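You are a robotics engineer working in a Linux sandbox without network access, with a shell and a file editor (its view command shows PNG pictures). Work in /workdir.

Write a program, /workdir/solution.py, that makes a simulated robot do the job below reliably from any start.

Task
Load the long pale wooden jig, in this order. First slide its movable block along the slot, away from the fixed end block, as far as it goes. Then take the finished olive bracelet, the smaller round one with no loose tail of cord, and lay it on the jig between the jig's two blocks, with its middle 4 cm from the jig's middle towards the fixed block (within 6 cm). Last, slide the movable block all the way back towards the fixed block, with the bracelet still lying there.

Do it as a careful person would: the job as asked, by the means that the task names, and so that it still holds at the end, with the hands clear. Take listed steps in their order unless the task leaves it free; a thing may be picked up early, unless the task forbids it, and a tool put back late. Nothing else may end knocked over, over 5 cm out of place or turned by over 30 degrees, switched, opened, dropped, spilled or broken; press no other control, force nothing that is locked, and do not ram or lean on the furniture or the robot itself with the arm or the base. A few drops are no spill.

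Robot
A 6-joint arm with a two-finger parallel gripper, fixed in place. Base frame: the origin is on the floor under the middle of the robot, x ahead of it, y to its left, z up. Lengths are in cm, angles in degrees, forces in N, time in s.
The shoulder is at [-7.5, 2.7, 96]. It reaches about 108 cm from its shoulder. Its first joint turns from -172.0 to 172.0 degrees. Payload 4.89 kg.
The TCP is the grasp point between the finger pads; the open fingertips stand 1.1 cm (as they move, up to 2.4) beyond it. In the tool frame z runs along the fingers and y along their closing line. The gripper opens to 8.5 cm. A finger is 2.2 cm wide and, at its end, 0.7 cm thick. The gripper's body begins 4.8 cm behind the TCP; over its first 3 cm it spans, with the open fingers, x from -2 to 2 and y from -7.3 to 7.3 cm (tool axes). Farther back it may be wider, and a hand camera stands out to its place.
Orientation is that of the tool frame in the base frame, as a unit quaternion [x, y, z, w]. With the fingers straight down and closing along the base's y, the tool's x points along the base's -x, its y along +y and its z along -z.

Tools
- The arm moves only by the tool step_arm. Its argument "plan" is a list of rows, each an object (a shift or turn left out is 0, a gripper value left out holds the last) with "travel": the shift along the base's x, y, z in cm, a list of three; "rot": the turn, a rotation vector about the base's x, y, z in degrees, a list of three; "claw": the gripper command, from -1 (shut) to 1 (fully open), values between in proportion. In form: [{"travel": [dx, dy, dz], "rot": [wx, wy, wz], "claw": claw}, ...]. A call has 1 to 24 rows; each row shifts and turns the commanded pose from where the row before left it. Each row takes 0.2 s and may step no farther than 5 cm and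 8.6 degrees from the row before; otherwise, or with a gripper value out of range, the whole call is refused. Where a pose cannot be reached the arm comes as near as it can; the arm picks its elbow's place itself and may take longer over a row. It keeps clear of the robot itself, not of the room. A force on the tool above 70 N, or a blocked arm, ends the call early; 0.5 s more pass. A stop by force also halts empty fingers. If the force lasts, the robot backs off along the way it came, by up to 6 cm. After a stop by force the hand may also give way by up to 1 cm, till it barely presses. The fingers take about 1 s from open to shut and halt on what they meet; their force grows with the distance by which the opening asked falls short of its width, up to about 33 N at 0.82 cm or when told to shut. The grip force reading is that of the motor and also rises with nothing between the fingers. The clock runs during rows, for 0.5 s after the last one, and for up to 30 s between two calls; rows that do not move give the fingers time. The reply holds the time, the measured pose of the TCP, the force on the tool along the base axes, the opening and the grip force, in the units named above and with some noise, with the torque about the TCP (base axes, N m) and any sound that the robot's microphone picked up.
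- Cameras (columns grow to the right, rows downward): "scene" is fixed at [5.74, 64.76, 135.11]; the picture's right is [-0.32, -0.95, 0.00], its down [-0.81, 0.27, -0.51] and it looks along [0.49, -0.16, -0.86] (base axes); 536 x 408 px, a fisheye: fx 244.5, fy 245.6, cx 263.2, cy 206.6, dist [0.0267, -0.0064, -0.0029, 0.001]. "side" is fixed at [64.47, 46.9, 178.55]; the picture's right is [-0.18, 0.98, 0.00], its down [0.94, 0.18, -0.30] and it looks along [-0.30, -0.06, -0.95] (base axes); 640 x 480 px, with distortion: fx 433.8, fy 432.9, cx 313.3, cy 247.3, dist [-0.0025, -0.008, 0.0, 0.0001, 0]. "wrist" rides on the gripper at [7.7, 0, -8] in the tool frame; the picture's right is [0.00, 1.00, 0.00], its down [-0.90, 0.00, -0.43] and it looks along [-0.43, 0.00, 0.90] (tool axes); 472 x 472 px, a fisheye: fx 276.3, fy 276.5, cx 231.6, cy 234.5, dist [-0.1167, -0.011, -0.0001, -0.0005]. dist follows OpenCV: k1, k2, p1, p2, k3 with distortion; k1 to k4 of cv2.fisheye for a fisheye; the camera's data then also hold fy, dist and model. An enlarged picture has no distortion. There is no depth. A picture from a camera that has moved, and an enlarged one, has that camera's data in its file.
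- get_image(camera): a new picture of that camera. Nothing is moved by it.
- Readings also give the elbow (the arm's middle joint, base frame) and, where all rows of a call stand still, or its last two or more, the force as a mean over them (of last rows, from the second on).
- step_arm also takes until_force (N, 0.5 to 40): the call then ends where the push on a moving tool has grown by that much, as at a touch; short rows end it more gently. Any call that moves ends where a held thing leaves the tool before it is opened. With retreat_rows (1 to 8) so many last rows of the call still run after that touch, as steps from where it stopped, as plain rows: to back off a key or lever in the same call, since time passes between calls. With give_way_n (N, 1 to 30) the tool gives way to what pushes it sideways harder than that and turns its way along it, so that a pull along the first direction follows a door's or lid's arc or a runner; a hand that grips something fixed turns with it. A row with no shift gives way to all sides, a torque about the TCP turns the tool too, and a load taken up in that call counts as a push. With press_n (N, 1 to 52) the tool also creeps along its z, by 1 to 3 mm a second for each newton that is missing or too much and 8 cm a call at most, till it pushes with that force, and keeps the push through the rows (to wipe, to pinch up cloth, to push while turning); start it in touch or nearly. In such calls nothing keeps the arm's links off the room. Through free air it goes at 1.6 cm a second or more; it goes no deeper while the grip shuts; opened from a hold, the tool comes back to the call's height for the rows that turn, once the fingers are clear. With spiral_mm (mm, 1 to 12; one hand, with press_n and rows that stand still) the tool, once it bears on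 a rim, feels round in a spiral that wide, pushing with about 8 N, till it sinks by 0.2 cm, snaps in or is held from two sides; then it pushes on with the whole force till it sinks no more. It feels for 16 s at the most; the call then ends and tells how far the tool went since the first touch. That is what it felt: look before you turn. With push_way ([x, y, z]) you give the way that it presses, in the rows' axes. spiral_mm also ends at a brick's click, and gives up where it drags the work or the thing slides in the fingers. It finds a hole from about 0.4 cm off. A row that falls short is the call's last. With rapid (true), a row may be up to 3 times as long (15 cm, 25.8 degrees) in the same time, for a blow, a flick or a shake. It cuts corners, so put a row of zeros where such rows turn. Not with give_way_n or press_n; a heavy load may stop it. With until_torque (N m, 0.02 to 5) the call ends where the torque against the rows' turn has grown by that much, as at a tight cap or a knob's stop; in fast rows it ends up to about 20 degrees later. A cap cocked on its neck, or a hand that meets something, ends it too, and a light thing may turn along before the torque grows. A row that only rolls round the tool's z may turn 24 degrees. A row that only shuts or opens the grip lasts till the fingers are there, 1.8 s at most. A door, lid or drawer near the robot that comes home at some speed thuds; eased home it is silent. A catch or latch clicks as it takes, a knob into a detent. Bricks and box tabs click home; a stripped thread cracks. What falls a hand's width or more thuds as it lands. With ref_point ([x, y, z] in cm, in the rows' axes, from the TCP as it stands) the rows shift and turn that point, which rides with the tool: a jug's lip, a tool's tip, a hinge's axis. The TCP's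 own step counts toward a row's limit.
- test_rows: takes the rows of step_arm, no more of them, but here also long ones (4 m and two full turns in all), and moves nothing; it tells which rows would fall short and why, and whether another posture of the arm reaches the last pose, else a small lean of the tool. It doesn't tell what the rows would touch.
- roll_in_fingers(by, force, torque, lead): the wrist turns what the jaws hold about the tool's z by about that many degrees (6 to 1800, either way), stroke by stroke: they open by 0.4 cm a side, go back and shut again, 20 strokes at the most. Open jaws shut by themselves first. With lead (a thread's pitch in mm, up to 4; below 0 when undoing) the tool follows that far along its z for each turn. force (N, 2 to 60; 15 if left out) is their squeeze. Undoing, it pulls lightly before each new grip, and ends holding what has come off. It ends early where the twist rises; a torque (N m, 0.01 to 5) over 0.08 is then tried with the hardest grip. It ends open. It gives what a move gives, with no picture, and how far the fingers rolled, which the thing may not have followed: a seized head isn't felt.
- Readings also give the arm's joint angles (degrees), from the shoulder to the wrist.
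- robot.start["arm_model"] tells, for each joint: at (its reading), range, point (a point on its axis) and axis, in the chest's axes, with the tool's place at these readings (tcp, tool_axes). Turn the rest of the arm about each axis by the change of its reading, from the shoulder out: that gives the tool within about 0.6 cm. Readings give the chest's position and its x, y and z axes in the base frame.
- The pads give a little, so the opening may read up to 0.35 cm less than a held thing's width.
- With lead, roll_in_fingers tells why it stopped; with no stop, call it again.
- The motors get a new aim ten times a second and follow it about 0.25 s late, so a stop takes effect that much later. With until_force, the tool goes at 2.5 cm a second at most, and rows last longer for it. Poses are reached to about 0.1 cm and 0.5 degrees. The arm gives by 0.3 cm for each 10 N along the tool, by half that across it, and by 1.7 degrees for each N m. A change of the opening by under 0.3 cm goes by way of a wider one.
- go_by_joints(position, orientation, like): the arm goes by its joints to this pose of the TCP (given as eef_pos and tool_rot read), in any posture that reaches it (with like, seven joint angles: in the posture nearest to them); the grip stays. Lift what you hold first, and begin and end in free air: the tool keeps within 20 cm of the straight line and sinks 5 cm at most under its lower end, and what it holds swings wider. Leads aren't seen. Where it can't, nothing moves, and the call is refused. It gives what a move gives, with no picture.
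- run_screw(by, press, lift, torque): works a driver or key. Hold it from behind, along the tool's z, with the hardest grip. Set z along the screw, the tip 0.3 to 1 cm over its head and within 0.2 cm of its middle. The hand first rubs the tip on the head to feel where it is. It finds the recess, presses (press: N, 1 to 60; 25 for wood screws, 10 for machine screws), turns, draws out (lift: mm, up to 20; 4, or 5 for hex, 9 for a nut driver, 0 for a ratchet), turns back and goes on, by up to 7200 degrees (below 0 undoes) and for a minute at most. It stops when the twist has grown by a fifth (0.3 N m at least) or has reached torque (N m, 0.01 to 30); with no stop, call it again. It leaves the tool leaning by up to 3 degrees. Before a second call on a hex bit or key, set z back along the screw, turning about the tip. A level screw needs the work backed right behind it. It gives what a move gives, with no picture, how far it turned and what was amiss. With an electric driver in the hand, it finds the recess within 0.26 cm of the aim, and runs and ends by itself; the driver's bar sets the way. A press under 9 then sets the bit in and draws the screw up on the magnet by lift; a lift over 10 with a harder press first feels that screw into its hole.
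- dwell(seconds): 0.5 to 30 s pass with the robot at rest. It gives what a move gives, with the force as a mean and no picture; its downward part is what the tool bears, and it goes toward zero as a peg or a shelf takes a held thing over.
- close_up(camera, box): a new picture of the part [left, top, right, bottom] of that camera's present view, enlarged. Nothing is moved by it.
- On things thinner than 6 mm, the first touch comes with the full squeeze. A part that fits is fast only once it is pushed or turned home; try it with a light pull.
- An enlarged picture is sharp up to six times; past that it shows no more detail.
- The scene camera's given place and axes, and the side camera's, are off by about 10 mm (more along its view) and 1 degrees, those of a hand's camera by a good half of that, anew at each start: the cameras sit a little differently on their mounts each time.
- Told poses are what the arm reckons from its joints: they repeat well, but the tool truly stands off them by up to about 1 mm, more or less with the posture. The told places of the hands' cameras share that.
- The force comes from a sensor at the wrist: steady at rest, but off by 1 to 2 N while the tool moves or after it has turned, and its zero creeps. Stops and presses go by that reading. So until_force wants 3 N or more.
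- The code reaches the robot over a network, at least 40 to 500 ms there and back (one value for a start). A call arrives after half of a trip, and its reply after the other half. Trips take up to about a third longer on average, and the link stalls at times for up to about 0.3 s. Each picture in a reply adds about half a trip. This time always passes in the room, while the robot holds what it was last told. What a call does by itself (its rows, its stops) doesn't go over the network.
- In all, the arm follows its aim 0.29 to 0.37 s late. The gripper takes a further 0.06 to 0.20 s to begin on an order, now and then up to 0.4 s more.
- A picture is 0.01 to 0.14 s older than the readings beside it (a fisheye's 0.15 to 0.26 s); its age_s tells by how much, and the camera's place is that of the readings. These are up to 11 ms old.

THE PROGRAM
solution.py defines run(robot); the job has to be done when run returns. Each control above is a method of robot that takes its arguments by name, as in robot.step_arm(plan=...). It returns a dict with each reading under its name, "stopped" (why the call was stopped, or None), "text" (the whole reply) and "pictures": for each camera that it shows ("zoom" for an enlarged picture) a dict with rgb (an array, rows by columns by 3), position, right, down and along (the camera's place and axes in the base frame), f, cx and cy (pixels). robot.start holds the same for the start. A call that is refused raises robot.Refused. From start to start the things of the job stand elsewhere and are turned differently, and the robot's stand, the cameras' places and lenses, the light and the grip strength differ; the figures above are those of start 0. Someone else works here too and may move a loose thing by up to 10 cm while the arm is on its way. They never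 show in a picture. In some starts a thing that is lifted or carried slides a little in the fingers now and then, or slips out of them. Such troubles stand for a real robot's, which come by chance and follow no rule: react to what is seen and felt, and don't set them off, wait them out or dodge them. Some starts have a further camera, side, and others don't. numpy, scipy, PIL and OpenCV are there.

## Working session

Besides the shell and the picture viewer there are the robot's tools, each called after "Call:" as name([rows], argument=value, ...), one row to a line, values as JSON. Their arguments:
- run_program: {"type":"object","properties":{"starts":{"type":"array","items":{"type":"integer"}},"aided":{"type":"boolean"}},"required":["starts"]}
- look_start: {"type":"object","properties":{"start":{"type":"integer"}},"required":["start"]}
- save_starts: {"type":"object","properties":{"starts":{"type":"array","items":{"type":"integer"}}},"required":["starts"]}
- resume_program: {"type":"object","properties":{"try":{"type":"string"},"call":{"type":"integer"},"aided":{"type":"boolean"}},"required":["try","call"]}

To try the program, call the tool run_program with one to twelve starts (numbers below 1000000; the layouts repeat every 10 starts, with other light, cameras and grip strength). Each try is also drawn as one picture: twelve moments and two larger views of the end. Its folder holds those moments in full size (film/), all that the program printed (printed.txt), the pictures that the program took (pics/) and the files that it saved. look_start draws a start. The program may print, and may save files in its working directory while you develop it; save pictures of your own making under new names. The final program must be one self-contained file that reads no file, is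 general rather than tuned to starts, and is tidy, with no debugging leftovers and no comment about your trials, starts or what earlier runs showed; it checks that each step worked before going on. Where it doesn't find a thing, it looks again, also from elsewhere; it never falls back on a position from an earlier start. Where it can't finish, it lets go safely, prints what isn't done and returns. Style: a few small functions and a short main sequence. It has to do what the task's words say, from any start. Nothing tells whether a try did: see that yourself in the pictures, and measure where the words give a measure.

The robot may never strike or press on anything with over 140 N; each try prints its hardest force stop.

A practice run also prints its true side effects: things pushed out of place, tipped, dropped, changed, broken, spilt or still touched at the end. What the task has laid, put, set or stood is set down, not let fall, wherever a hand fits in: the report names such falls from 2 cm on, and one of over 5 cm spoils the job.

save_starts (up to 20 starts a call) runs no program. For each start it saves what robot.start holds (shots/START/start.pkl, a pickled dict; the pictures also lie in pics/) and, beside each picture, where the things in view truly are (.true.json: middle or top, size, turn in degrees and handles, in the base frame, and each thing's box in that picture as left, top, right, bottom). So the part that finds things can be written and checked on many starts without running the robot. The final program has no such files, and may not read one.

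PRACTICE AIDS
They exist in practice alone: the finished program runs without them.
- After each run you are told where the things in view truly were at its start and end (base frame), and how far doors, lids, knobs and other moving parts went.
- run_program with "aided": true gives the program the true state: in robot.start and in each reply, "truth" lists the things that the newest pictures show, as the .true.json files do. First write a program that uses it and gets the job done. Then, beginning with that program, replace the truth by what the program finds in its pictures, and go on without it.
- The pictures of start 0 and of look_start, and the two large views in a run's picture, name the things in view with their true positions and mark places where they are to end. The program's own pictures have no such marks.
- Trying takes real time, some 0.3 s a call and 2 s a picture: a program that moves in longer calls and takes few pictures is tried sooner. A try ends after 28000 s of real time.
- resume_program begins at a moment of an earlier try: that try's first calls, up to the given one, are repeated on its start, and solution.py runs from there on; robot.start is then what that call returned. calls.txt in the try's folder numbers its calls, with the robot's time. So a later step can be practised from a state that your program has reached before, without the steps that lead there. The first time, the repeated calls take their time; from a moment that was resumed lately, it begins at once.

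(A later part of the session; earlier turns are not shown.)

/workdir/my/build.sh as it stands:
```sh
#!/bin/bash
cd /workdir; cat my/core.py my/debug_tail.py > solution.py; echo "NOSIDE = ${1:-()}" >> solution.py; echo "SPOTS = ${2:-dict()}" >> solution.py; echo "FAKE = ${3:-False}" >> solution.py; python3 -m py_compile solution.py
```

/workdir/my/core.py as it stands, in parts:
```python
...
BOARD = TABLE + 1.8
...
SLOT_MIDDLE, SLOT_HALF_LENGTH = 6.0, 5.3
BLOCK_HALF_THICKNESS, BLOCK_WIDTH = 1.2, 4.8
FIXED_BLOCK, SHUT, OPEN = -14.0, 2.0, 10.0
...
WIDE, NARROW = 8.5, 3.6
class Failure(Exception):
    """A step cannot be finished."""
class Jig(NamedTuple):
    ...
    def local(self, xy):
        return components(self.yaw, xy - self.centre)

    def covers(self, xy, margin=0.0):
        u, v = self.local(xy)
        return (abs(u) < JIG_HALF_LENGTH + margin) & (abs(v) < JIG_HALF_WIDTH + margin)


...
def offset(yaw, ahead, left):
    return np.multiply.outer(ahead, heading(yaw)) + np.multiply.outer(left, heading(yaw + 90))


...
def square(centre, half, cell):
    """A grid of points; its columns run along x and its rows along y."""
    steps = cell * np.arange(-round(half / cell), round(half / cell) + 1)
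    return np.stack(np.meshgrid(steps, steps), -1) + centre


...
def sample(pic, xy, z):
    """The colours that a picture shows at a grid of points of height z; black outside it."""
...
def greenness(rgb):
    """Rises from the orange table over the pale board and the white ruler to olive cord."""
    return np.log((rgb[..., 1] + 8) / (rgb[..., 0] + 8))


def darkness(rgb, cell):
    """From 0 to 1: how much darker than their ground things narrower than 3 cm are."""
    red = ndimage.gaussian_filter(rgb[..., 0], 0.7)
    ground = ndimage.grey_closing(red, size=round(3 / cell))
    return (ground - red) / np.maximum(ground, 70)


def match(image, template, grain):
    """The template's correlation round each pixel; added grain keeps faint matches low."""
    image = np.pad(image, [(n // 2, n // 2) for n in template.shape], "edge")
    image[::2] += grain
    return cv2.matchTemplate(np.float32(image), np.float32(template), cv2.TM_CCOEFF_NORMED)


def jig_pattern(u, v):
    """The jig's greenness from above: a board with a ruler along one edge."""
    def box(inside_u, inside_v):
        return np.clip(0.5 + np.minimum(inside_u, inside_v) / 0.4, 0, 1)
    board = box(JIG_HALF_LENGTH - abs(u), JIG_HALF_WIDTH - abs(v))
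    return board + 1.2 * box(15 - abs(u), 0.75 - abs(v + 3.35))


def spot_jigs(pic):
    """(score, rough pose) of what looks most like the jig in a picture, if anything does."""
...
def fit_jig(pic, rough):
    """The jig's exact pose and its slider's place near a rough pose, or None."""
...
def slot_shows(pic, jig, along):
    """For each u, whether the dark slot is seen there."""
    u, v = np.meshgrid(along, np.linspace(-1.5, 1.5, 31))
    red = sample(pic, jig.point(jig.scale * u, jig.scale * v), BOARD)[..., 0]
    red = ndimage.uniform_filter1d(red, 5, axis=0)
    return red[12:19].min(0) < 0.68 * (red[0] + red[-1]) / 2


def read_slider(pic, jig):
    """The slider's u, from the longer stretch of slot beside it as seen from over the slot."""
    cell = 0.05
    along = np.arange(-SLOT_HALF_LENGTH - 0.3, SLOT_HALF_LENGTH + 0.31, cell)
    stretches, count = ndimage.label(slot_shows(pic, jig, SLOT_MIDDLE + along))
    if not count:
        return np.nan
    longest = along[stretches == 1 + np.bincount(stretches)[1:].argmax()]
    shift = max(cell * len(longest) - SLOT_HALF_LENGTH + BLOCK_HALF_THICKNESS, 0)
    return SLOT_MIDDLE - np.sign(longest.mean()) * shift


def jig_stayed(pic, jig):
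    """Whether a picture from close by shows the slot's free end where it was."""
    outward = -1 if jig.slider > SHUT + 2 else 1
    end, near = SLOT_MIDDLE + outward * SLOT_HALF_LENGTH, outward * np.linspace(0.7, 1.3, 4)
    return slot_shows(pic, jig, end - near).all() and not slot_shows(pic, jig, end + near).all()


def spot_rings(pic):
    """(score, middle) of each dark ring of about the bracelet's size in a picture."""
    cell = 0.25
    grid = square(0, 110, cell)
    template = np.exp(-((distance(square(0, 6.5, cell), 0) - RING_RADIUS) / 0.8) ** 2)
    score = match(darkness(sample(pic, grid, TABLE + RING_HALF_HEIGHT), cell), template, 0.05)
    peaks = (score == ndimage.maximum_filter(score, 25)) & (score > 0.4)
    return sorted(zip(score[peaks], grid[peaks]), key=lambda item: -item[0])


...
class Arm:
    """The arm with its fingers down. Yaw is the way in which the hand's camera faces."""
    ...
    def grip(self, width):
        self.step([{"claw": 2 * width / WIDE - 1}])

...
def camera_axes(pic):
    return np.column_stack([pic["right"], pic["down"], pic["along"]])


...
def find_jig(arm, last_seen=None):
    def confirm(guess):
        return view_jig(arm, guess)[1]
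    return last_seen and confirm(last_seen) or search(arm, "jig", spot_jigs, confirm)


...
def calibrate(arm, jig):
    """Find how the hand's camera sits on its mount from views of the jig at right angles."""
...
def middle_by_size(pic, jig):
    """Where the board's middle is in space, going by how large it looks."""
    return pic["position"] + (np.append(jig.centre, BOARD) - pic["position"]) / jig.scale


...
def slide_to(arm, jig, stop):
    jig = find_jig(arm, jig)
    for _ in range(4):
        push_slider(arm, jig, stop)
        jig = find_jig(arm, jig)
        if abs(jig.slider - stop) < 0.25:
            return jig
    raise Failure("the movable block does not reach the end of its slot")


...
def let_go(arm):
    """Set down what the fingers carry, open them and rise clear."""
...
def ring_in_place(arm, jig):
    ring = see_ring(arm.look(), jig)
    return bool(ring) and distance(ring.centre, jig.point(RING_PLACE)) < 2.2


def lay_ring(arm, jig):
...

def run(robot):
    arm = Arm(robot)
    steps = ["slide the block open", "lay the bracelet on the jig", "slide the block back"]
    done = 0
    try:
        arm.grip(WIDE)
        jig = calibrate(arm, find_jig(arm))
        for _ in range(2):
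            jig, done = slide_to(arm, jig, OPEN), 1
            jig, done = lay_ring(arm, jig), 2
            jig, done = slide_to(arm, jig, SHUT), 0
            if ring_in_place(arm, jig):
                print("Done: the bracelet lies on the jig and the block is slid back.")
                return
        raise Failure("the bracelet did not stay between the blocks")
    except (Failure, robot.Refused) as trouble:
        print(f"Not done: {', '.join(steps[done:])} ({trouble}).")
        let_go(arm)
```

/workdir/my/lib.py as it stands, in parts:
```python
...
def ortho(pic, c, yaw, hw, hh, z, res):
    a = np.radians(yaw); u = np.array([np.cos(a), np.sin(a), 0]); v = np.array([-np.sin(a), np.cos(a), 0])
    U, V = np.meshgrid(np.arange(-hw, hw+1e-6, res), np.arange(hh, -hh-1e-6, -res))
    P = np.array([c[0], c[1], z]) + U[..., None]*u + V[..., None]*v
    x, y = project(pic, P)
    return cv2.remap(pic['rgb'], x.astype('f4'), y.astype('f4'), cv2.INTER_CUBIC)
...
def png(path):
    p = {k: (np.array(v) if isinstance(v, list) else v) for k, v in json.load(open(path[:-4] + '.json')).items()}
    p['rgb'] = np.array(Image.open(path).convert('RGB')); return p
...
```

Call:
run_program(starts=[13,16,19,8], aided=true)

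```text
start 13: the program ran to its end; ended at 317 s after 213 calls; force stops 0; side effects: none; picture: runs/009_start13/film.png
truly, at the start (base frame, cm): jig slider middle [24.7, 62.9, 78.3], slid to 4.0 (shut 0.0, open 8.0); finished olive bracelet middle [76.4, 47.5, 75.9], turned 144.0 degrees; bracelet jig middle [20.5, 67.2, 78.4], turned -45.0 degrees; cracked phone middle [54.9, 28.7, 75.4], turned -47.0 degrees; bracelet tail middle [59.3, 33.0, 75.2]; olive bracelet with the bare white core middle [70.5, 27.7, 76.0], turned -45.0 degrees; cord offcut middle [55.9, 48.4, 75.2]; olive spool middle [79.9, 32.8, 81.8], turned -45.0 degrees; cord offcut middle [58.8, 50.7, 75.2]; yellow lighter middle [35.9, 50.8, 75.6], turned -132.0 degrees; lighter button middle [37.8, 53.9, 75.5], slid to -0.0 (shut 0.0, open 0.4)
truly, at the end (base frame, cm): jig slider middle [22.0, 65.8, 78.3], slid to -0.0 (shut 0.0, open 8.0); finished olive bracelet middle [17.3, 70.8, 77.7], turned -121.0 degrees; bracelet jig middle [20.6, 67.2, 78.4], turned -46.0 degrees; lighter button middle [37.8, 53.9, 75.5], slid to -0.0 (shut 0.0, open 0.4); yellow lighter middle [35.9, 50.8, 75.6], turned -132.0 degrees; length of olive paracord middle [37.4, 70.9, 75.2]; length of olive paracord middle [36.8, 73.2, 75.2]; length of olive paracord middle [37.8, 79.6, 75.2]; length of olive paracord middle [38.5, 87.0, 75.2]; cord offcut middle [55.9, 48.4, 75.2]; cord offcut middle [58.8, 50.7, 75.2]; length of olive paracord middle [52.4, 82.7, 75.2]; length of olive paracord middle [52.2, 87.9, 75.4]; length of olive paracord middle [54.1, 86.9, 75.3]; length of olive paracord middle [52.7, 89.8, 75.4]; length of olive paracord middle [52.7, 89.7, 75.4]
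truly, parts that move: jig slider slides from 0 (shut) to 80 (open) mm: 40 at the start, -0 to 80 on the way, -0 at the end; lighter button slides from 0 (shut) to 4 (open) mm: -0 at the start, -0 to -0 on the way, -0 at the end; counter add key slides from 0 (shut) to 2 (open) mm: -0 at the start, -0 to -0 on the way, -0 at the end; counter clear key slides from 0 (shut) to 2 (open) mm: -0 at the start, -0 to -0 on the way, -0 at the end; phone side key slides from 0 (shut) to 2 (open) mm: -0 at the start, -0 to -0 on the way, -0 at the end
Done: the bracelet lies on the jig and the block is slid back.
{'push_slider': 4, 'pick_ring': 3, 'carry_ring': 3, 'view_jig': 15}

start 16: the program ran to its end; ended at 375 s after 202 calls; force stops 0; side effects: none; picture: runs/009_start16/film.png
truly, at the start (base frame, cm): jig slider middle [24.7, 70.0, 78.3], slid to 4.0 (shut 0.0, open 8.0); finished olive bracelet middle [68.0, 62.3, 75.9], turned -114.0 degrees; bracelet jig middle [20.5, 74.2, 78.4], turned -45.0 degrees
truly, at the end (base frame, cm): jig slider middle [22.4, 72.7, 78.3], slid to -0.0 (shut 0.0, open 8.0); finished olive bracelet middle [17.7, 77.4, 77.7], turned 68.0 degrees; bracelet jig middle [21.0, 74.2, 78.4], turned -45.0 degrees; lighter button middle [37.8, 61.0, 75.5], slid to -0.0 (shut 0.0, open 0.4); yellow lighter middle [35.9, 57.9, 75.6], turned -132.0 degrees; length of olive paracord middle [37.4, 78.0, 75.2]; length of olive paracord middle [36.8, 80.2, 75.2]; length of olive paracord middle [37.8, 86.6, 75.2]; length of olive paracord middle [38.5, 94.1, 75.2]; cord offcut middle [55.9, 55.5, 75.2]; cord offcut middle [58.8, 57.8, 75.2]; length of olive paracord middle [52.4, 89.8, 75.2]; length of olive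 paracord middle [52.2, 94.9, 75.4]; length of olive paracord middle [54.1, 93.9, 75.3]; length of olive paracord middle [52.7, 96.9, 75.4]; length of olive paracord middle [58.2, 91.6, 75.5]
truly, parts that move: jig slider slides from 0 (shut) to 80 (open) mm: 40 at the start, -0 to 80 on the way, -0 at the end; lighter button slides from 0 (shut) to 4 (open) mm: -0 at the start, -0 to -0 on the way, -0 at the end; counter add key slides from 0 (shut) to 2 (open) mm: -0 at the start, -0 to -0 on the way, -0 at the end; black buckle left prong turns from 0 (shut) to 11 (open) degrees: -0 at the start, -0 to -0 on the way, -0 at the end; counter clear key slides from 0 (shut) to 2 (open) mm: -0 at the start, -0 to -0 on the way, -0 at the end; phone side key slides from 0 (shut) to 2 (open) mm: -0 at the start, -0 to -0 on the way, -0 at the end
Done: the bracelet lies on the jig and the block is slid back.
{'push_slider': 4, 'pick_ring': 3, 'carry_ring': 3, 'view_jig': 15}

start 19: the program ran to its end; ended at 324 s after 213 calls; force stops 0; side effects: none; picture: runs/009_start19/film.png
truly, at the start (base frame, cm): jig slider middle [24.7, 62.9, 78.3], slid to 4.0 (shut 0.0, open 8.0); finished olive bracelet middle [71.3, 46.9, 75.9], turned -38.0 degrees; bracelet jig middle [20.5, 67.2, 78.4], turned -45.0 degrees; cracked phone middle [54.9, 28.7, 75.4], turned -47.0 degrees; bracelet tail middle [59.3, 33.0, 75.2]; cord offcut middle [55.9, 48.4, 75.2]; olive bracelet with the bare white core middle [70.5, 27.7, 76.0], turned -45.0 degrees; cord offcut middle [58.8, 50.7, 75.2]; olive spool middle [79.9, 32.8, 81.8], turned -45.0 degrees; yellow lighter middle [35.9, 50.8, 75.6], turned -132.0 degrees; lighter button middle [37.8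, 53.9, 75.5], slid to -0.0 (shut 0.0, open 0.4)
truly, at the end (base frame, cm): jig slider middle [22.3, 66.2, 78.3], slid to 0.0 (shut 0.0, open 8.0); finished olive bracelet middle [18.0, 70.8, 77.7], turned 85.0 degrees; bracelet jig middle [20.8, 67.6, 78.4], turned -44.0 degrees; lighter button middle [37.8, 53.9, 75.5], slid to -0.0 (shut 0.0, open 0.4); yellow lighter middle [35.9, 50.8, 75.6], turned -132.0 degrees; length of olive paracord middle [37.4, 70.9, 75.2]; length of olive paracord middle [36.8, 73.2, 75.2]; length of olive paracord middle [37.8, 79.6, 75.2]; length of olive paracord middle [38.5, 87.0, 75.2]; cord offcut middle [55.9, 48.4, 75.2]; cord offcut middle [58.8, 50.7, 75.2]; length of olive paracord middle [52.4, 82.7, 75.2]; length of olive paracord middle [52.2, 87.9, 75.4]; length of olive paracord middle [54.1, 86.9, 75.3]; length of olive paracord middle [52.7, 89.8, 75.4]; length of olive paracord middle [52.7, 89.7, 75.4]
truly, parts that move: jig slider slides from 0 (shut) to 80 (open) mm: 40 at the start, -0 to 80 on the way, 0 at the end; lighter button slides from 0 (shut) to 4 (open) mm: -0 at the start, -0 to -0 on the way, -0 at the end; counter add key slides from 0 (shut) to 2 (open) mm: -0 at the start, -0 to -0 on the way, -0 at the end; counter clear key slides from 0 (shut) to 2 (open) mm: -0 at the start, -0 to -0 on the way, -0 at the end; phone side key slides from 0 (shut) to 2 (open) mm: -0 at the start, -0 to -0 on the way, -0 at the end
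Done: the bracelet lies on the jig and the block is slid back.
{'push_slider': 4, 'pick_ring': 3, 'carry_ring': 3, 'view_jig': 15}

start 8: the program ran to its end; ended at 331 s after 209 calls; force stops 0; side effects: none; picture: runs/009_start8/film.png
truly, at the start (base frame, cm): jig slider middle [24.7, 62.9, 78.3], slid to 4.0 (shut 0.0, open 8.0); finished olive bracelet middle [68.0, 45.6, 75.9], turned 42.0 degrees; bracelet jig middle [20.5, 67.2, 78.4], turned -45.0 degrees
truly, at the end (base frame, cm): jig slider middle [22.0, 65.9, 78.3], slid to -0.0 (shut 0.0, open 8.0); finished olive bracelet middle [17.3, 71.5, 77.7], turned 153.0 degrees; bracelet jig middle [20.6, 67.3, 78.4], turned -46.0 degrees; lighter button middle [37.8, 53.9, 75.5], slid to -0.0 (shut 0.0, open 0.4); yellow lighter middle [35.9, 50.8, 75.6], turned -132.0 degrees; length of olive paracord middle [37.4, 70.9, 75.2]; length of olive paracord middle [36.8, 73.2, 75.2]; length of olive paracord middle [37.7, 79.6, 75.2]; length of olive paracord middle [38.4, 87.0, 75.2]; cord offcut middle [55.8, 48.4, 75.2]; cord offcut middle [58.8, 50.7, 75.2]; length of olive paracord middle [52.4, 82.7, 75.2]; length of olive paracord middle [52.2, 87.9, 75.4]; length of olive paracord middle [54.1, 86.9, 75.3]; length of olive paracord middle [52.6, 89.8, 75.4]; length of olive paracord middle [52.6, 89.7, 75.4]
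truly, parts that move: jig slider slides from 0 (shut) to 80 (open) mm: 40 at the start, -0 to 80 on the way, -0 at the end; lighter button slides from 0 (shut) to 4 (open) mm: -0 at the start, -0 to -0 on the way, -0 at the end; counter add key slides from 0 (shut) to 2 (open) mm: -0 at the start, -0 to -0 on the way, -0 at the end; counter clear key slides from 0 (shut) to 2 (open) mm: -0 at the start, -0 to -0 on the way, -0 at the end; phone side key slides from 0 (shut) to 2 (open) mm: -0 at the start, -0 to -0 on the way, -0 at the end
Done: the bracelet lies on the jig and the block is slid back.
{'push_slider': 5, 'pick_ring': 3, 'carry_ring': 3, 'view_jig': 16}
```

```bash
cd /workdir && grep -E "^(jig_stayed|push_slider|view_jig|REHE|ring_in)" runs/009_start8/log.txt | cut -c1-150; grep -h "out of reach" runs/009_*/log.txt | cut -c1-260 | head
```

```text
view_jig -> (pic, Jig[20.68 67.97] yaw -45.7 sc 1.009 sl 6.00)    TRUE bracelet[20.5, 67.2, 78.4] -45.0/0 jig slid[24.7, 62.9, 78.3] 4.0/ finished[68.
view_jig -> (pic, Jig[20.65 67.98] yaw -45.6 sc 1.008 sl 6.00)    TRUE bracelet[20.5, 67.2, 78.4] -45.0/0 jig slid[24.7, 62.9, 78.3] 4.0/ finished[68.
view_jig -> (pic, Jig[19.85 67.46] yaw -45.6 sc 1.008 sl 6.00)    TRUE bracelet[20.5, 67.2, 78.4] -45.0/0 jig slid[24.7, 62.9, 78.3] 4.0/ finished[68.
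view_jig -> (pic, Jig[20.64 67.98] yaw -45.7 sc 1.008 sl 6.00)    TRUE bracelet[20.5, 67.2, 78.4] -45.0/0 jig slid[24.7, 62.9, 78.3] 4.0/ finished[68.
view_jig -> (pic, Jig[20.55 67.33] yaw -45.7 sc 1.001 sl 6.00)    TRUE bracelet[20.5, 67.2, 78.4] -45.0/0 jig slid[24.7, 62.9, 78.3] 4.0/ finished[68.
jig_stayed -> True    TRUE bracelet[20.5, 67.2, 78.4] -45.0/0 jig slid[24.7, 62.9, 78.3] 4.0/ finished[68.0, 45.6, 75.9] 42.0/0
jig_stayed -> True    TRUE bracelet[20.5, 67.2, 78.4] -45.0/0 jig slid[24.7, 62.9, 78.3] 4.0/ finished[68.0, 45.6, 75.9] 42.0/0
push_slider -> None    TRUE bracelet[20.6, 67.0, 78.4] -45.0/0 jig slid[27.7, 59.9, 78.3] 8.0/ finished[68.0, 45.6, 75.9] 42.0/0
view_jig -> (pic, Jig[20.68 67.11] yaw -45.8 sc 1.002 sl 9.95)    TRUE bracelet[20.6, 67.0, 78.4] -45.0/0 jig slid[27.7, 59.9, 78.3] 8.0/ finished[68.
jig_stayed -> False    TRUE bracelet[20.6, 67.0, 78.4] -45.0/0 jig slid[27.7, 59.9, 78.3] 8.0/ finished[17.8, 70.6, 81.5] 138.0/1
REHEARSAL jig_stayed False
view_jig -> (pic, Jig[20.69 67.11] yaw -45.8 sc 1.000 sl 9.90)    TRUE bracelet[20.6, 67.0, 78.4] -45.0/0 jig slid[27.7, 59.9, 78.3] 8.0/ finished[67.
jig_stayed -> True    TRUE bracelet[20.6, 67.0, 78.4] -45.0/0 jig slid[27.7, 59.9, 78.3] 8.0/ finished[17.8, 70.5, 81.8] 132.0/3
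view_jig -> (pic, Jig[20.7  67.12] yaw -45.8 sc 1.000 sl 9.85)    TRUE bracelet[20.6, 67.0, 78.4] -45.0/0 jig slid[27.7, 59.9, 78.3] 8.0/ finished[17.
ring_in_place -> True    TRUE bracelet[20.6, 67.0, 78.4] -45.0/0 jig slid[27.7, 59.9, 78.3] 8.0/ finished[17.8, 70.6, 77.7] 132.0/0
view_jig -> (pic, Jig[20.69 67.12] yaw -45.8 sc 0.999 sl 10.30)    TRUE bracelet[20.6, 67.0, 78.4] -45.0/0 jig slid[27.7, 59.9, 78.3] 8.0/ finished[17
jig_stayed -> True    TRUE bracelet[20.6, 67.0, 78.4] -45.0/0 jig slid[27.7, 59.9, 78.3] 8.0/ finished[17.8, 70.6, 77.7] 132.0/0
jig_stayed -> True    TRUE bracelet[20.6, 67.0, 78.4] -45.0/0 jig slid[27.7, 59.9, 78.3] 8.0/ finished[17.8, 70.6, 77.7] 132.0/0
push_slider -> None    TRUE bracelet[20.3, 67.5, 78.4] -45.0/0 jig slid[21.7, 66.1, 78.3] 0.0/ finished[17.4, 71.1, 77.7] 131.0/0
view_jig -> (pic, Jig[20.33 67.65] yaw -45.9 sc 1.002 sl 2.15)    TRUE bracelet[20.3, 67.5, 78.4] -45.0/0 jig slid[21.7, 66.1, 78.3] 0.0/ finished[17.
ring_in_place -> True    TRUE bracelet[20.3, 67.5, 78.4] -45.0/0 jig slid[21.7, 66.1, 78.3] 0.0/ finished[17.4, 71.1, 77.7] 131.0/0
REHEARSAL ring_in_place False
view_jig -> (pic, Jig[20.36 67.62] yaw -45.9 sc 1.000 sl 2.05)    TRUE bracelet[20.3, 67.5, 78.4] -45.0/0 jig slid[21.7, 66.1, 78.3] 0.0/ finished[17.
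jig_stayed -> True    TRUE bracelet[20.3, 67.5, 78.4] -45.0/0 jig slid[21.7, 66.1, 78.3] 0.0/ finished[17.4, 71.1, 77.7] 131.0/0
jig_stayed -> True    TRUE bracelet[20.3, 67.5, 78.4] -45.0/0 jig slid[21.7, 66.1, 78.3] 0.0/ finished[17.4, 71.1, 77.7] 131.0/0
push_slider -> None    TRUE bracelet[20.4, 67.4, 78.4] -45.0/0 jig slid[27.5, 60.2, 78.3] 8.0/ finished[17.6, 71.0, 77.7] 131.0/0
view_jig -> (pic, Jig[20.47 67.49] yaw -45.9 sc 1.001 sl 9.75)    TRUE bracelet[20.4, 67.4, 78.4] -45.0/0 jig slid[27.5, 60.2, 78.3] 8.0/ finished[17.
jig_stayed -> True    TRUE bracelet[20.4, 67.4, 78.4] -45.0/0 jig slid[27.5, 60.2, 78.3] 8.0/ finished[17.6, 71.0, 77.7] 131.0/0
jig_stayed -> True    TRUE bracelet[20.4, 67.4, 78.4] -45.0/0 jig slid[27.5, 60.2, 78.3] 8.0/ finished[17.6, 71.0, 77.7] 131.0/0
push_slider -> None    TRUE bracelet[20.7, 67.1, 78.4] -45.0/0 jig slid[27.7, 59.9, 78.3] 8.0/ finished[17.9, 70.7, 77.7] 131.0/0
view_jig -> (pic, Jig[20.74 67.19] yaw -46.0 sc 1.001 sl 9.85)    TRUE bracelet[20.7, 67.1, 78.4] -45.0/0 jig slid[27.7, 59.9, 78.3] 8.0/ finished[17.
jig_stayed -> True    TRUE bracelet[20.7, 67.1, 78.4] -45.0/0 jig slid[27.7, 59.9, 78.3] 8.0/ finished[17.4, 71.4, 83.7] 154.0/2
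view_jig -> (pic, Jig[20.75 67.19] yaw -46.0 sc 1.003 sl 9.95)    TRUE bracelet[20.7, 67.1, 78.4] -45.0/0 jig slid[27.7, 59.9, 78.3] 8.0/ finished[17.
ring_in_place -> True    TRUE bracelet[20.7, 67.1, 78.4] -45.0/0 jig slid[27.7, 59.9, 78.3] 8.0/ finished[17.4, 71.2, 77.7] 153.0/0
view_jig -> (pic, Jig[20.75 67.23] yaw -46.0 sc 1.004 sl 9.95)    TRUE bracelet[20.7, 67.1, 78.4] -45.0/0 jig slid[27.7, 59.9, 78.3] 8.0/ finished[17.
jig_stayed -> True    TRUE bracelet[20.7, 67.1, 78.4] -45.0/0 jig slid[27.7, 59.9, 78.3] 8.0/ finished[17.4, 71.2, 77.7] 153.0/0
jig_stayed -> True    TRUE bracelet[20.7, 67.1, 78.4] -45.0/0 jig slid[27.7, 59.9, 78.3] 8.0/ finished[17.4, 71.2, 77.7] 153.0/0
push_slider -> None    TRUE bracelet[20.6, 67.3, 78.4] -46.0/0 jig slid[22.0, 65.9, 78.3] -0.0/ finished[17.3, 71.5, 77.7] 153.0/0
view_jig -> (pic, Jig[20.7  67.43] yaw -46.2 sc 1.000 sl 2.05)    TRUE bracelet[20.6, 67.3, 78.4] -46.0/0 jig slid[22.0, 65.9, 78.3] -0.0/ finished[17
ring_in_place -> True    TRUE bracelet[20.6, 67.3, 78.4] -46.0/0 jig slid[22.0, 65.9, 78.3] -0.0/ finished[17.3, 71.5, 77.7] 153.0/0
```

```bash
cd /workdir && cat > my/look8.py <<'E'
import sys, glob; sys.path.insert(0,'my')
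import numpy as np, cv2
from lib import *
import core as C
ims=[]
for f in sorted(glob.glob('runs/009_start8/pics/*wrist.png')):
    p=png(f)
    jig=C.Jig(np.array([20.69,67.11]),-45.8,1.0,10.0)
    u,v=jig.local(p['position'][:2])
    print(f[-13:], np.round([u,v,p['position'][2]],1), round(C.read_slider(p,jig),2), C.jig_stayed(p,jig))
E
python3 my/look8.py | sed -n 8,42p
```

```text
025_wrist.png [-1.8  0.  92.8] 6.0 True
029_wrist.png [-1.8  0.1 87.6] 6.0 True
038_wrist.png [  6.5   0.2 103.5] 10.0 True
040_wrist.png [  6.5   0.2 103.5] 9.95 True
044_wrist.png [ -8.8   5.4 100.9] 6.0 False
046_wrist.png [ -8.8   5.4 100.9] 6.0 False
050_wrist.png [ 12.6  -4.8 120. ] nan False
054_wrist.png [ 46.4  13.3 100.9] 6.0 False
058_wrist.png [ 42.6  12.5 101. ] 6.0 False
062_wrist.png [42.4 12.4 92.4] 6.0 False
066_wrist.png [42.4 12.3 85.7] 6.0 False
075_wrist.png [ 2.5 -4.6 91.4] 9.95 False
089_wrist.png [  6.8   0.  103.5] 9.9 True
092_wrist.png [  6.8   0.  103.5] 9.9 True
095_wrist.png [ -8.9   5.5 101. ] 6.0 False
098_wrist.png [ -8.9   5.5 101. ] 6.0 False
101_wrist.png [ 12.7  -4.8 119.8] nan False
105_wrist.png [ 46.1  12.9 101. ] 6.0 True
109_wrist.png [ 42.4  12.  101. ] 6.0 True
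113_wrist.png [42.4 11.8 92.4] 6.0 False
117_wrist.png [42.4 11.8 85.7] 6.0 False
125_wrist.png [ 2.6 -4.5 91.5] 9.85 True
136_wrist.png [ 6.900e+00 -1.000e-01  1.034e+02] 9.95 False
138_wrist.png [ 6.900e+00 -1.000e-01  1.034e+02] 9.95 False
141_wrist.png [6.800e+00 1.000e-01 1.034e+02] 9.95 False
145_wrist.png [ 2.7 -0.  92.7] 9.8 True
148_wrist.png [ 2.7 -0.  87.5] 9.7 True
156_wrist.png [6.800e+00 1.000e-01 1.034e+02] 2.05 False
158_wrist.png [6.800e+00 1.000e-01 1.034e+02] 2.05 False
162_wrist.png [6.300e+00 1.000e-01 1.034e+02] 2.0 False
165_wrist.png [-6.1  0.2 92.8] 4.25 False
168_wrist.png [-6.2  0.2 87.5] 6.0 False
176_wrist.png [  6.4   0.2 103.4] 9.55 True
180_wrist.png [ 1.7  0.2 92.7] 9.45 True
183_wrist.png [ 1.7  0.1 87.5] 9.45 True
```

```bash
cd /workdir && cat > my/look8b.py <<'E'
import sys, glob; sys.path.insert(0,'my')
import numpy as np, cv2
from lib import *
from PIL import Image
top=[];bot=[]
for n in ('075','125','141'):
    p=png(f'runs/009_start8/pics/{n}_wrist.png')
    top.append(p['rgb'])
    o=ortho(p,np.array([20.69,67.11])+4*np.array([.697,-.717]),-45.8,9,6,76.8,18/471)
    bot.append(o[:,:472])
Image.fromarray(np.vstack([np.hstack(top),np.hstack(bot)])).save('my/l8.png')
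E
python3 my/look8b.py
```

```text
(no output)
```

View /workdir/my/l8.png

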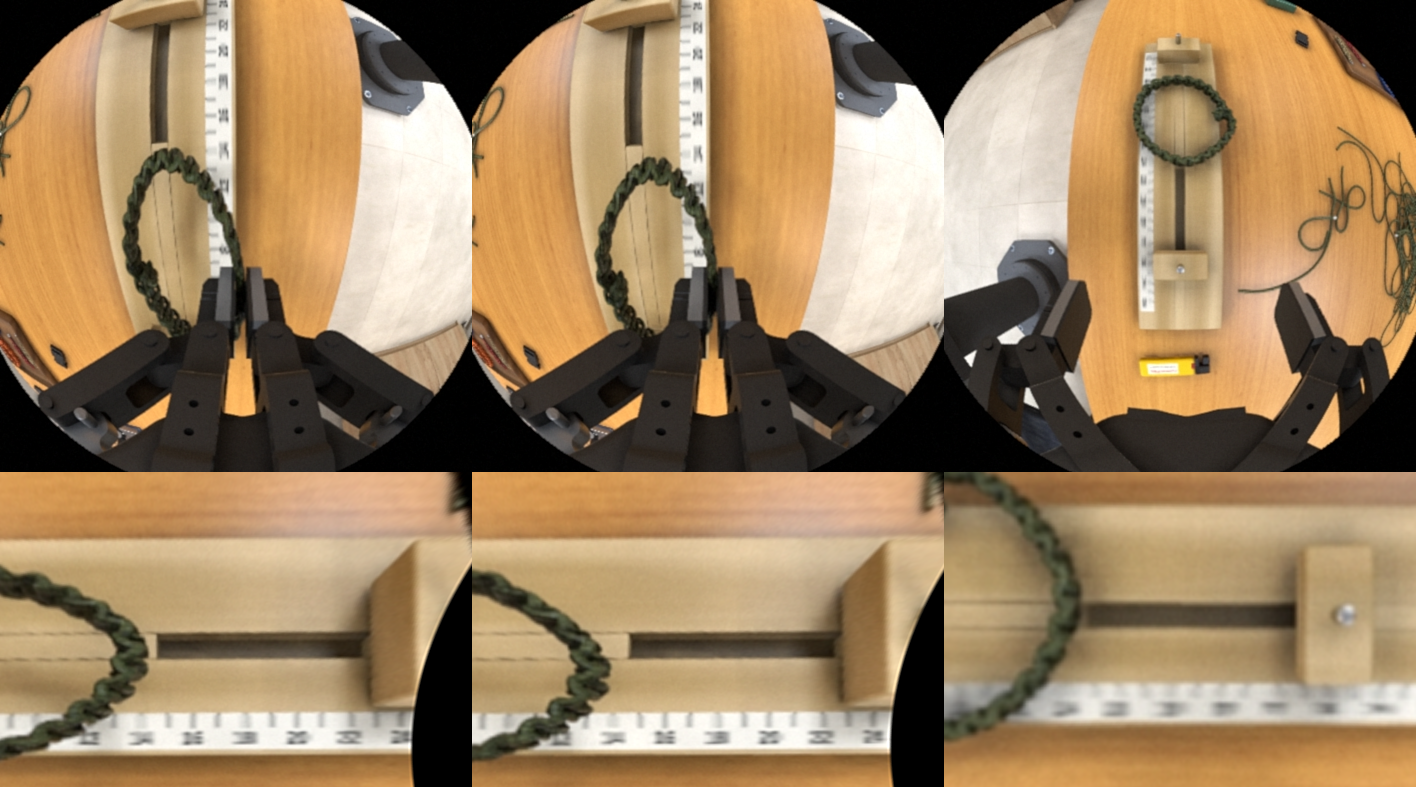

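```bash
cd /workdir && python3 - <<'E'
s = open('my/core.py').read()
old = s[s.index("def read_slider("):s.index("def spot_rings")]
new = '''def read_slider(pic, jig):
    """The slider's u, from where the longer stretch of slot meets it, seen from over the slot."""
    along = SLOT_MIDDLE + np.arange(-SLOT_HALF_LENGTH, SLOT_HALF_LENGTH, 0.05)
    stretches, count = ndimage.label(slot_shows(pic, jig, along))
    if not count:
        return np.nan
    longest = along[stretches == 1 + np.bincount(stretches)[1:].argmax()]
    if longest.mean() < SLOT_MIDDLE:
        return longest[-1] + BLOCK_HALF_THICKNESS
    return longest[0] - BLOCK_HALF_THICKNESS


def jig_stayed(pic, jig):
    """Whether the slot, seen from the fixed block's side, still ends where it did."""
    end = jig.slider - BLOCK_HALF_THICKNESS
    if jig.slider < SHUT + 1.6:
        end = SLOT_MIDDLE + SLOT_HALF_LENGTH
    near = np.linspace(0.7, 1.3, 4)
    return slot_shows(pic, jig, end - near).any() and not slot_shows(pic, jig, end + near).all()


'''
open('my/core.py','w').write(s.replace(old,new))
E
cat > my/replay.py <<'E'
import sys, glob; sys.path.insert(0,'my')
import numpy as np
from lib import *
import core as C, core_v2 as O
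from multiprocessing import Pool
def one(d):
    ps=[(f[-13:-10],png(f)) for f in sorted(glob.glob(d+'/pics/*wrist.png'))]
    def fit(p):
        g=C.spot_jigs(p); return C.fit_jig(p,g[0][1]) if g else None
    down=[(n,p) for n,p in ps if p['along'][2]<-0.99]
    k=next(i for i,(n,p) in enumerate(down) if abs(p['right']@down[-1][1]['right'])<0.5)
    views=[(p,fit(p)) for n,p in down[k-1:k+2]]
    terms=np.vstack([np.hstack([C.camera_axes(p),-np.eye(3,2)]) for p,_ in views])
    m=np.hstack([[0,0,C.BOARD]-C.middle_by_size(p,s) for p,s in views])
    sh=np.linalg.lstsq(terms,m,rcond=None)[0][:3]
    jig=None; out=[]; st=[]; last=None
    for n,p in ps:
        if n<=down[k+1][0]: continue
        p['position']=p['position']+C.camera_axes(p)@sh
        if p['along'][2]<-0.99:
            if last is not None and np.linalg.norm(last-p['position'])<0.05: continue
            last=p['position']; j=fit(p)
            if j and abs(j.local(p['position'][:2])[0]-6.5)<2: jig=j; out.append((j.slider,O.read_slider(p,j)))
        elif jig and p['position'][2]<95 and jig.covers(p['position'][:2],2):
            st.append('%d%d'%(C.jig_stayed(p,jig),O.jig_stayed(p,jig)))
    return d,out,st
if __name__=='__main__':
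    import cv2; cv2.setNumThreads(1)
    allv=[]
    for d,out,st in Pool().imap(one,sorted(sum((glob.glob(f'runs/{a}_*') for a in sys.argv[1:]),[]))):
        print(d,' '.join('%.2f'%a for a,b in out),'|',' '.join(st)); allv+=out
    a=np.array(allv)
    for t in (2,6,10):
        b=a[abs(a[:,0]-t)<2]; print(t,len(b),b.mean(0).round(3),b.std(0).round(3),b.min(0).round(2),b.max(0).round(2))
E
nproc; time OMP_NUM_THREADS=1 python3 my/replay.py 006 007 008 009
```

```text
2
runs/006_start20 9.80 9.80 9.85 2.10 | 
runs/006_start21 9.85 9.90 9.90 2.05 | 
runs/006_start22 10.00 10.00 10.05 2.20 | 
runs/006_start23 6.00 9.85 9.85 2.05 | 
runs/006_start24 9.95 9.95 9.90 2.15 | 
runs/006_start25 9.85 9.85 9.90 1.95 | 
runs/006_start26 9.95 10.00 9.95 2.10 | 
runs/006_start27 9.90 9.90 2.10 | 
runs/006_start28 6.00 9.90 9.90 2.05 | 
runs/006_start29 6.05 6.10 9.90 9.95 2.10 | 
runs/007_start30 5.90 9.80 9.80 9.75 1.90 | 11 11 11 11 11
runs/007_start31 6.20 6.25 9.90 9.95 9.95 2.20 | 10 11 11 11 11 11
runs/007_start32 6.15 9.85 9.90 9.90 2.10 | 11 11 11 11 11
runs/007_start33 6.10 9.90 9.85 9.80 2.05 | 11 11 11 11 11
runs/007_start34 6.10 9.90 9.90 9.85 2.05 | 11 11 11 11 11
runs/007_start35 6.10 9.85 | 11 11 01 11 11
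runs/007_start36 6.15 9.90 9.95 10.00 2.10 | 11 11 11 11 11
runs/007_start37 5.75 9.90 9.90 9.95 2.10 | 11 11 11 11 11
runs/008_start0 5.75 9.95 9.95 9.90 9.90 2.20 | 11 11 11 11 11 11 11
runs/008_start1 5.75 9.95 9.95 10.00 9.95 2.10 | 11 11 11 11 11
runs/008_start2 6.10 9.85 9.85 9.80 9.85 | 11 11 11 11 11 11 11
runs/008_start3 6.15 9.90 9.85 10.00 10.00 2.05 | 11 11 10 10 11 11 11
runs/008_start4 6.15 10.00 9.95 10.00 2.15 | 11 11 11 11
runs/008_start5 6.05 9.90 9.85 9.85 9.85 9.85 2.00 | 11 11 11 11 11
runs/008_start6 5.75 9.90 9.95 10.00 10.05 2.15 | 11 11 11 11 11
runs/008_start7 6.15 6.20 9.90 9.90 9.95 9.95 2.20 | 00 11 11 11 01 11 11 11
runs/009_start13 6.05 9.75 9.80 9.80 9.75 2.05 2.05 9.75 9.70 9.80 2.05 | 11 11 11 11 11 11 11 11 11 11 11
runs/009_start16 6.15 9.90 9.90 9.90 9.90 2.10 2.15 9.90 9.95 9.90 2.10 | 11 11 11 11 11 11 11 11 11 11 11 11 11
runs/009_start19 6.10 9.90 9.90 9.90 9.90 2.15 2.15 9.85 9.85 9.85 2.15 | 11 11 11 11 11 11 11 11 11 11 11
runs/009_start8 6.15 9.95 9.90 9.95 9.95 2.20 2.10 9.95 10.00 9.95 9.95 | 11 11 10 11 11 11 11 11 11 11 11 11 11 11
2 35 [2.099 2.071] [0.068 0.054] [1.9  1.95] [2.2  2.15]
6 26 [6.052 5.998] [0.146 0.01 ] [5.75 5.95] [6.25 6.  ]
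10 109 [9.899 9.969] [0.067 0.113] [9.7  9.75] [10.05 10.3 ]
real	2m5.583s
user	3m56.334s
sys	0m2.286s
```

```bash
cd /workdir && python3 - <<'E'
s = open('my/core.py').read()
old = s[s.index("    if longest.mean() < SLOT_MIDDLE:"):s.index("def spot_rings")]
new = '''    hidden = BLOCK_HALF_THICKNESS + 0.1  # Its edge blurs into the slot.
    return longest[-1] + hidden if longest.mean() < SLOT_MIDDLE else longest[0] - hidden


def jig_stayed(pic, jig):
    """Whether a picture from close by shows the slot's free end where it was."""
    outward = -1 if jig.slider > SHUT + 2 else 1
    past_end = np.arange(-1.5, 2.6, 0.2)  # Farther than the bracelet's band could darken.
    slot = slot_shows(pic, jig, SLOT_MIDDLE + outward * (SLOT_HALF_LENGTH + past_end))
    return slot[past_end < -0.6].any() and not slot[past_end > 0.4].all()


'''
s = s.replace(old,new).replace("abs(jig.slider - stop) < 0.25", "abs(jig.slider - stop) < 0.28")
open('my/core.py','w').write(s)
E
time OMP_NUM_THREADS=1 python3 my/replay.py 007 008 009
```

```text
runs/007_start30 5.80 9.90 9.90 9.85 1.80 | 11 11 11 11 11
runs/007_start31 6.10 6.15 10.00 10.05 10.05 2.10 | 10 11 11 11 11 11
runs/007_start32 6.05 9.95 10.00 10.00 2.00 | 11 11 11 11 11
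runs/007_start33 6.00 10.00 9.95 9.90 1.95 | 11 11 11 11 11
runs/007_start34 6.00 10.00 10.00 9.95 1.95 | 11 11 11 11 11
runs/007_start35 6.00 9.95 | 11 11 11 11 11
runs/007_start36 6.05 10.00 10.05 10.10 2.00 | 11 11 11 11 11
runs/007_start37 5.85 10.00 10.00 10.05 2.00 | 11 11 11 11 11
runs/008_start0 5.85 10.05 10.05 10.00 10.00 2.10 | 11 11 11 11 11 11 11
runs/008_start1 5.85 10.05 10.05 10.10 10.05 2.00 | 11 11 11 11 11
runs/008_start2 6.00 9.95 9.95 9.90 9.95 | 11 11 11 11 11 11 11
runs/008_start3 6.05 10.00 9.95 10.10 10.10 1.95 | 11 11 10 10 11 11 11
runs/008_start4 6.05 10.10 10.05 10.10 2.05 | 11 11 11 11
runs/008_start5 5.95 10.00 9.95 9.95 9.95 9.95 1.90 | 11 11 11 11 11
runs/008_start6 5.85 10.00 10.05 10.10 10.15 2.05 | 11 11 11 11 11
runs/008_start7 6.05 6.10 10.00 10.00 10.05 10.05 2.10 | 00 11 11 11 11 11 11 11
runs/009_start13 5.95 9.85 9.90 9.90 9.85 1.95 1.95 9.85 9.80 9.90 1.95 | 11 11 11 11 11 11 11 11 11 11 11
runs/009_start16 6.05 10.00 10.00 10.00 10.00 2.00 2.05 10.00 10.05 10.00 2.00 | 11 11 11 11 11 11 11 11 11 11 11 11 11
runs/009_start19 6.00 10.00 10.00 10.00 10.00 2.05 2.05 9.95 9.95 9.95 2.05 | 11 11 11 11 11 11 11 11 11 11 11
runs/009_start8 6.05 10.05 10.00 10.05 10.05 2.10 2.00 10.05 10.10 10.05 10.05 | 11 11 10 11 11 11 11 11 11 11 11 11 11 11
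2 25 [2.004 2.084] [0.069 0.05 ] [1.8  1.95] [2.1  2.15]
6 22 [5.991 5.998] [0.094 0.01 ] [5.8  5.95] [6.15 6.  ]
10 83 [9.996 9.955] [0.068 0.109] [9.8  9.75] [10.15 10.3 ]
real	1m24.178s
user	2m45.045s
sys	0m1.251s
```

```bash
cd /workdir && cat > my/spot2.py <<'E'
import sys, glob; sys.path.insert(0,'my')
import numpy as np, cv2
from lib import *
from core import *
from multiprocessing import Pool
def tops(rgb):
    g=greenness(rgb); red=rgb[...,0]
    yield np.where(red>70,g,-0.2)
    lev=np.median(red[red>70])
    yield np.where(red>0.6*lev,g,-0.2)
    lit=red>0.6*lev
    yield np.where(lit&(darkness(rgb,0.5)<0.25),g,-0.2)
def spot(pic):
    cell=0.5
    template = jig_pattern(*np.meshgrid(np.arange(-19, 19.1, cell), np.arange(-6, 6.1, cell)))
    grid = square(0, 120, cell); rgb = sample(pic, grid, BOARD); out=[]
    for top in tops(rgb):
        found=[]
        for yaw in range(-180,180,3):
            turn = cv2.getRotationMatrix2D((len(top) // 2,) * 2, yaw, 1)
            turned = cv2.warpAffine(top, turn, top.shape, borderValue=-0.2)
            _, score, _, (column, row) = cv2.minMaxLoc(match(turned, template, 0.02))
            c=offset(yaw,*grid[row,column])
            found.append((score, abs(yaw+45)<25 and np.linalg.norm(c-[19,68])<18))
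        out.append((max([s for s,ok in found if ok],default=0),max(s for s,ok in found if not ok)))
    return out
def one(d):
    f=sorted(glob.glob(d+'/pics/*wrist.png'))[-1]
    s=sorted(glob.glob(d+'/pics/*scene.png'))[-1]
    return d,spot(png(f)),spot(png(s))
if __name__=='__main__':
    cv2.setNumThreads(1)
    for d,a,b in Pool().imap(one,sorted(glob.glob('runs/00[678]_*'))):
        print(d[5:],' '.join('%.2f/%.2f'%x for x in a),'|',' '.join('%.2f/%.2f'%x for x in b))
E
time OMP_NUM_THREADS=1 python3 my/spot2.py
```

```text
006_start20 0.83/0.67 0.83/0.67 0.82/0.67 | 0.86/0.72 0.85/0.73 0.84/0.73
006_start21 0.88/0.72 0.86/0.72 0.85/0.72 | 0.88/0.70 0.88/0.70 0.85/0.68
006_start22 0.89/0.69 0.86/0.67 0.86/0.67 | 0.89/0.71 0.89/0.71 0.88/0.71
006_start23 0.85/0.70 0.85/0.70 0.84/0.70 | 0.84/0.69 0.84/0.71 0.84/0.71
006_start24 0.82/0.67 0.84/0.69 0.84/0.69 | 0.84/0.65 0.84/0.65 0.80/0.66
006_start25 0.84/0.70 0.84/0.70 0.84/0.70 | 0.84/0.65 0.84/0.65 0.84/0.65
006_start26 0.78/0.62 0.78/0.62 0.78/0.62 | 0.78/0.63 0.77/0.63 0.77/0.63
006_start27 0.85/0.67 0.81/0.64 0.80/0.63 | 0.80/0.66 0.80/0.65 0.80/0.65
006_start28 0.86/0.67 0.84/0.67 0.83/0.66 | 0.86/0.73 0.86/0.69 0.83/0.69
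006_start29 0.82/0.62 0.80/0.62 0.79/0.61 | 0.78/0.62 0.78/0.62 0.78/0.63
007_start30 0.86/0.68 0.86/0.68 0.85/0.68 | 0.93/0.74 0.92/0.74 0.92/0.73
007_start31 0.82/0.69 0.79/0.66 0.78/0.66 | 0.83/0.72 0.83/0.73 0.79/0.73
007_start32 0.89/0.70 0.89/0.70 0.87/0.69 | 0.00/0.53 0.00/0.62 0.00/0.62
007_start33 0.85/0.70 0.85/0.70 0.84/0.70 | 0.82/0.63 0.81/0.61 0.81/0.60
007_start34 0.87/0.72 0.88/0.72 0.87/0.71 | 0.00/0.57 0.41/0.53 0.42/0.53
007_start35 0.88/0.70 0.88/0.70 0.87/0.70 | 0.00/0.64 0.54/0.64 0.52/0.64
007_start36 0.86/0.67 0.85/0.67 0.85/0.67 | 0.85/0.63 0.85/0.64 0.85/0.64
007_start37 0.85/0.70 0.84/0.68 0.84/0.67 | 0.93/0.74 0.93/0.74 0.92/0.74
008_start0 0.88/0.69 0.89/0.69 0.87/0.68 | 0.84/0.70 0.85/0.70 0.84/0.70
008_start1 0.83/0.68 0.81/0.66 0.80/0.66 | 0.87/0.67 0.86/0.65 0.85/0.61
008_start2 0.85/0.65 0.81/0.61 0.81/0.61 | 0.75/0.65 0.73/0.63 0.72/0.63
008_start3 0.87/0.70 0.84/0.69 0.84/0.69 | 0.86/0.67 0.86/0.66 0.84/0.64
008_start4 0.89/0.69 0.87/0.68 0.86/0.68 | 0.85/0.63 0.88/0.61 0.87/0.59
008_start5 0.88/0.68 0.84/0.65 0.84/0.65 | 0.77/0.60 0.80/0.62 0.80/0.62
008_start6 0.88/0.69 0.89/0.70 0.87/0.68 | 0.82/0.66 0.81/0.67 0.80/0.67
008_start7 0.82/0.66 0.77/0.62 0.76/0.62 | 0.83/0.68 0.83/0.69 0.84/0.69
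real	0m44.537s
user	1m27.953s
sys	0m0.266s
```

```bash
cd /workdir && python3 - <<'E'
s = open('my/core.py').read()
s = s[:s.index("def run(robot):")] + '''def run(robot):
    arm = Arm(robot)
    undone = "sliding the block open, laying the bracelet, sliding the block back"
    try:
        arm.grip(WIDE)
        jig = calibrate(arm, find_jig(arm))
        for _ in range(2):
            jig = slide_to(arm, jig, OPEN)
            undone = "laying the bracelet, sliding the block back"
            jig = lay_ring(arm, jig)
            undone = "sliding the block back"
            jig = slide_to(arm, jig, SHUT)
            if ring_in_place(arm, jig):
                print("Done: the bracelet lies on the jig and the block is slid back.")
                return
            undone = "laying the bracelet"
        raise Failure("the bracelet did not stay between the blocks")
    except (Failure, robot.Refused) as trouble:
        print(f"Not done: {undone} ({trouble}).")
        let_go(arm)
'''
open('my/core.py','w').write(s)
E
my/build.sh; echo "see_ring = lambda pic, jig: None" >> solution.py; tail -4 solution.py
```

```text
NOSIDE = ()
SPOTS = dict()
FAKE = False
see_ring = lambda pic, jig: None
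```

Call:
run_program(starts=[14], aided=true)

```text
start 14: the program ran to its end; ended at 187 s after 161 calls; force stops 0; side effects: none; picture: runs/010_start14/film.png
truly, at the start (base frame, cm): jig slider middle [14.6, 71.9, 78.3], slid to 4.0 (shut 0.0, open 8.0); finished olive bracelet middle [65.9, 59.0, 75.9], turned -31.0 degrees; bracelet jig middle [10.5, 76.3, 78.4], turned -47.0 degrees; yellow lighter middle [35.9, 50.8, 75.6], turned -132.0 degrees; length of olive paracord middle [37.4, 70.9, 75.2]; length of olive paracord middle [36.8, 73.2, 75.2]; cord offcut middle [55.8, 48.4, 75.2]; cord offcut middle [58.8, 50.7, 75.2]; length of olive paracord middle [37.7, 79.6, 75.2]; cracked phone middle [54.9, 28.7, 75.4], turned -47.0 degrees
truly, at the end (base frame, cm): jig slider middle [15.3, 64.3, 78.3], slid to 8.0 (shut 0.0, open 8.0); finished olive bracelet middle [65.9, 59.0, 75.9], turned -31.0 degrees; bracelet jig middle [8.0, 71.1, 78.4], turned -43.0 degrees; olive spool middle [79.9, 32.8, 81.8], turned -45.0 degrees; olive bracelet with the bare white core middle [70.5, 27.7, 76.0], turned -45.0 degrees; bracelet tail middle [59.2, 33.1, 75.2]; cracked phone middle [54.9, 28.7, 75.4], turned -47.0 degrees; cord offcut middle [55.8, 48.4, 75.2]; cord offcut middle [58.8, 50.7, 75.2]; yellow lighter middle [35.9, 50.8, 75.6], turned -132.0 degrees; lighter button middle [37.8, 53.9, 75.5], slid to -0.0 (shut 0.0, open 0.4)
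truly, parts that move: jig slider slides from 0 (shut) to 80 (open) mm: 40 at the start, 39.8 to 80 on the way, 80 at the end; counter add key slides from 0 (shut) to 2 (open) mm: -0 at the start, -0 to -0 on the way, -0 at the end; counter clear key slides from 0 (shut) to 2 (open) mm: -0 at the start, -0 to -0 on the way, -0 at the end; lighter button slides from 0 (shut) to 4 (open) mm: -0 at the start, -0 to -0 on the way, -0 at the end; black buckle left prong turns from 0 (shut) to 11 (open) degrees: -0 at the start, -0 to -0 on the way, -0 at the end; phone side key slides from 0 (shut) to 2 (open) mm: -0 at the start, -0 to -0 on the way, -0 at the end
Not done: laying the bracelet, sliding the block back (the finished bracelet was not found).
{'push_slider': 2, 'pick_ring': None, 'carry_ring': None, 'view_jig': 7}
```

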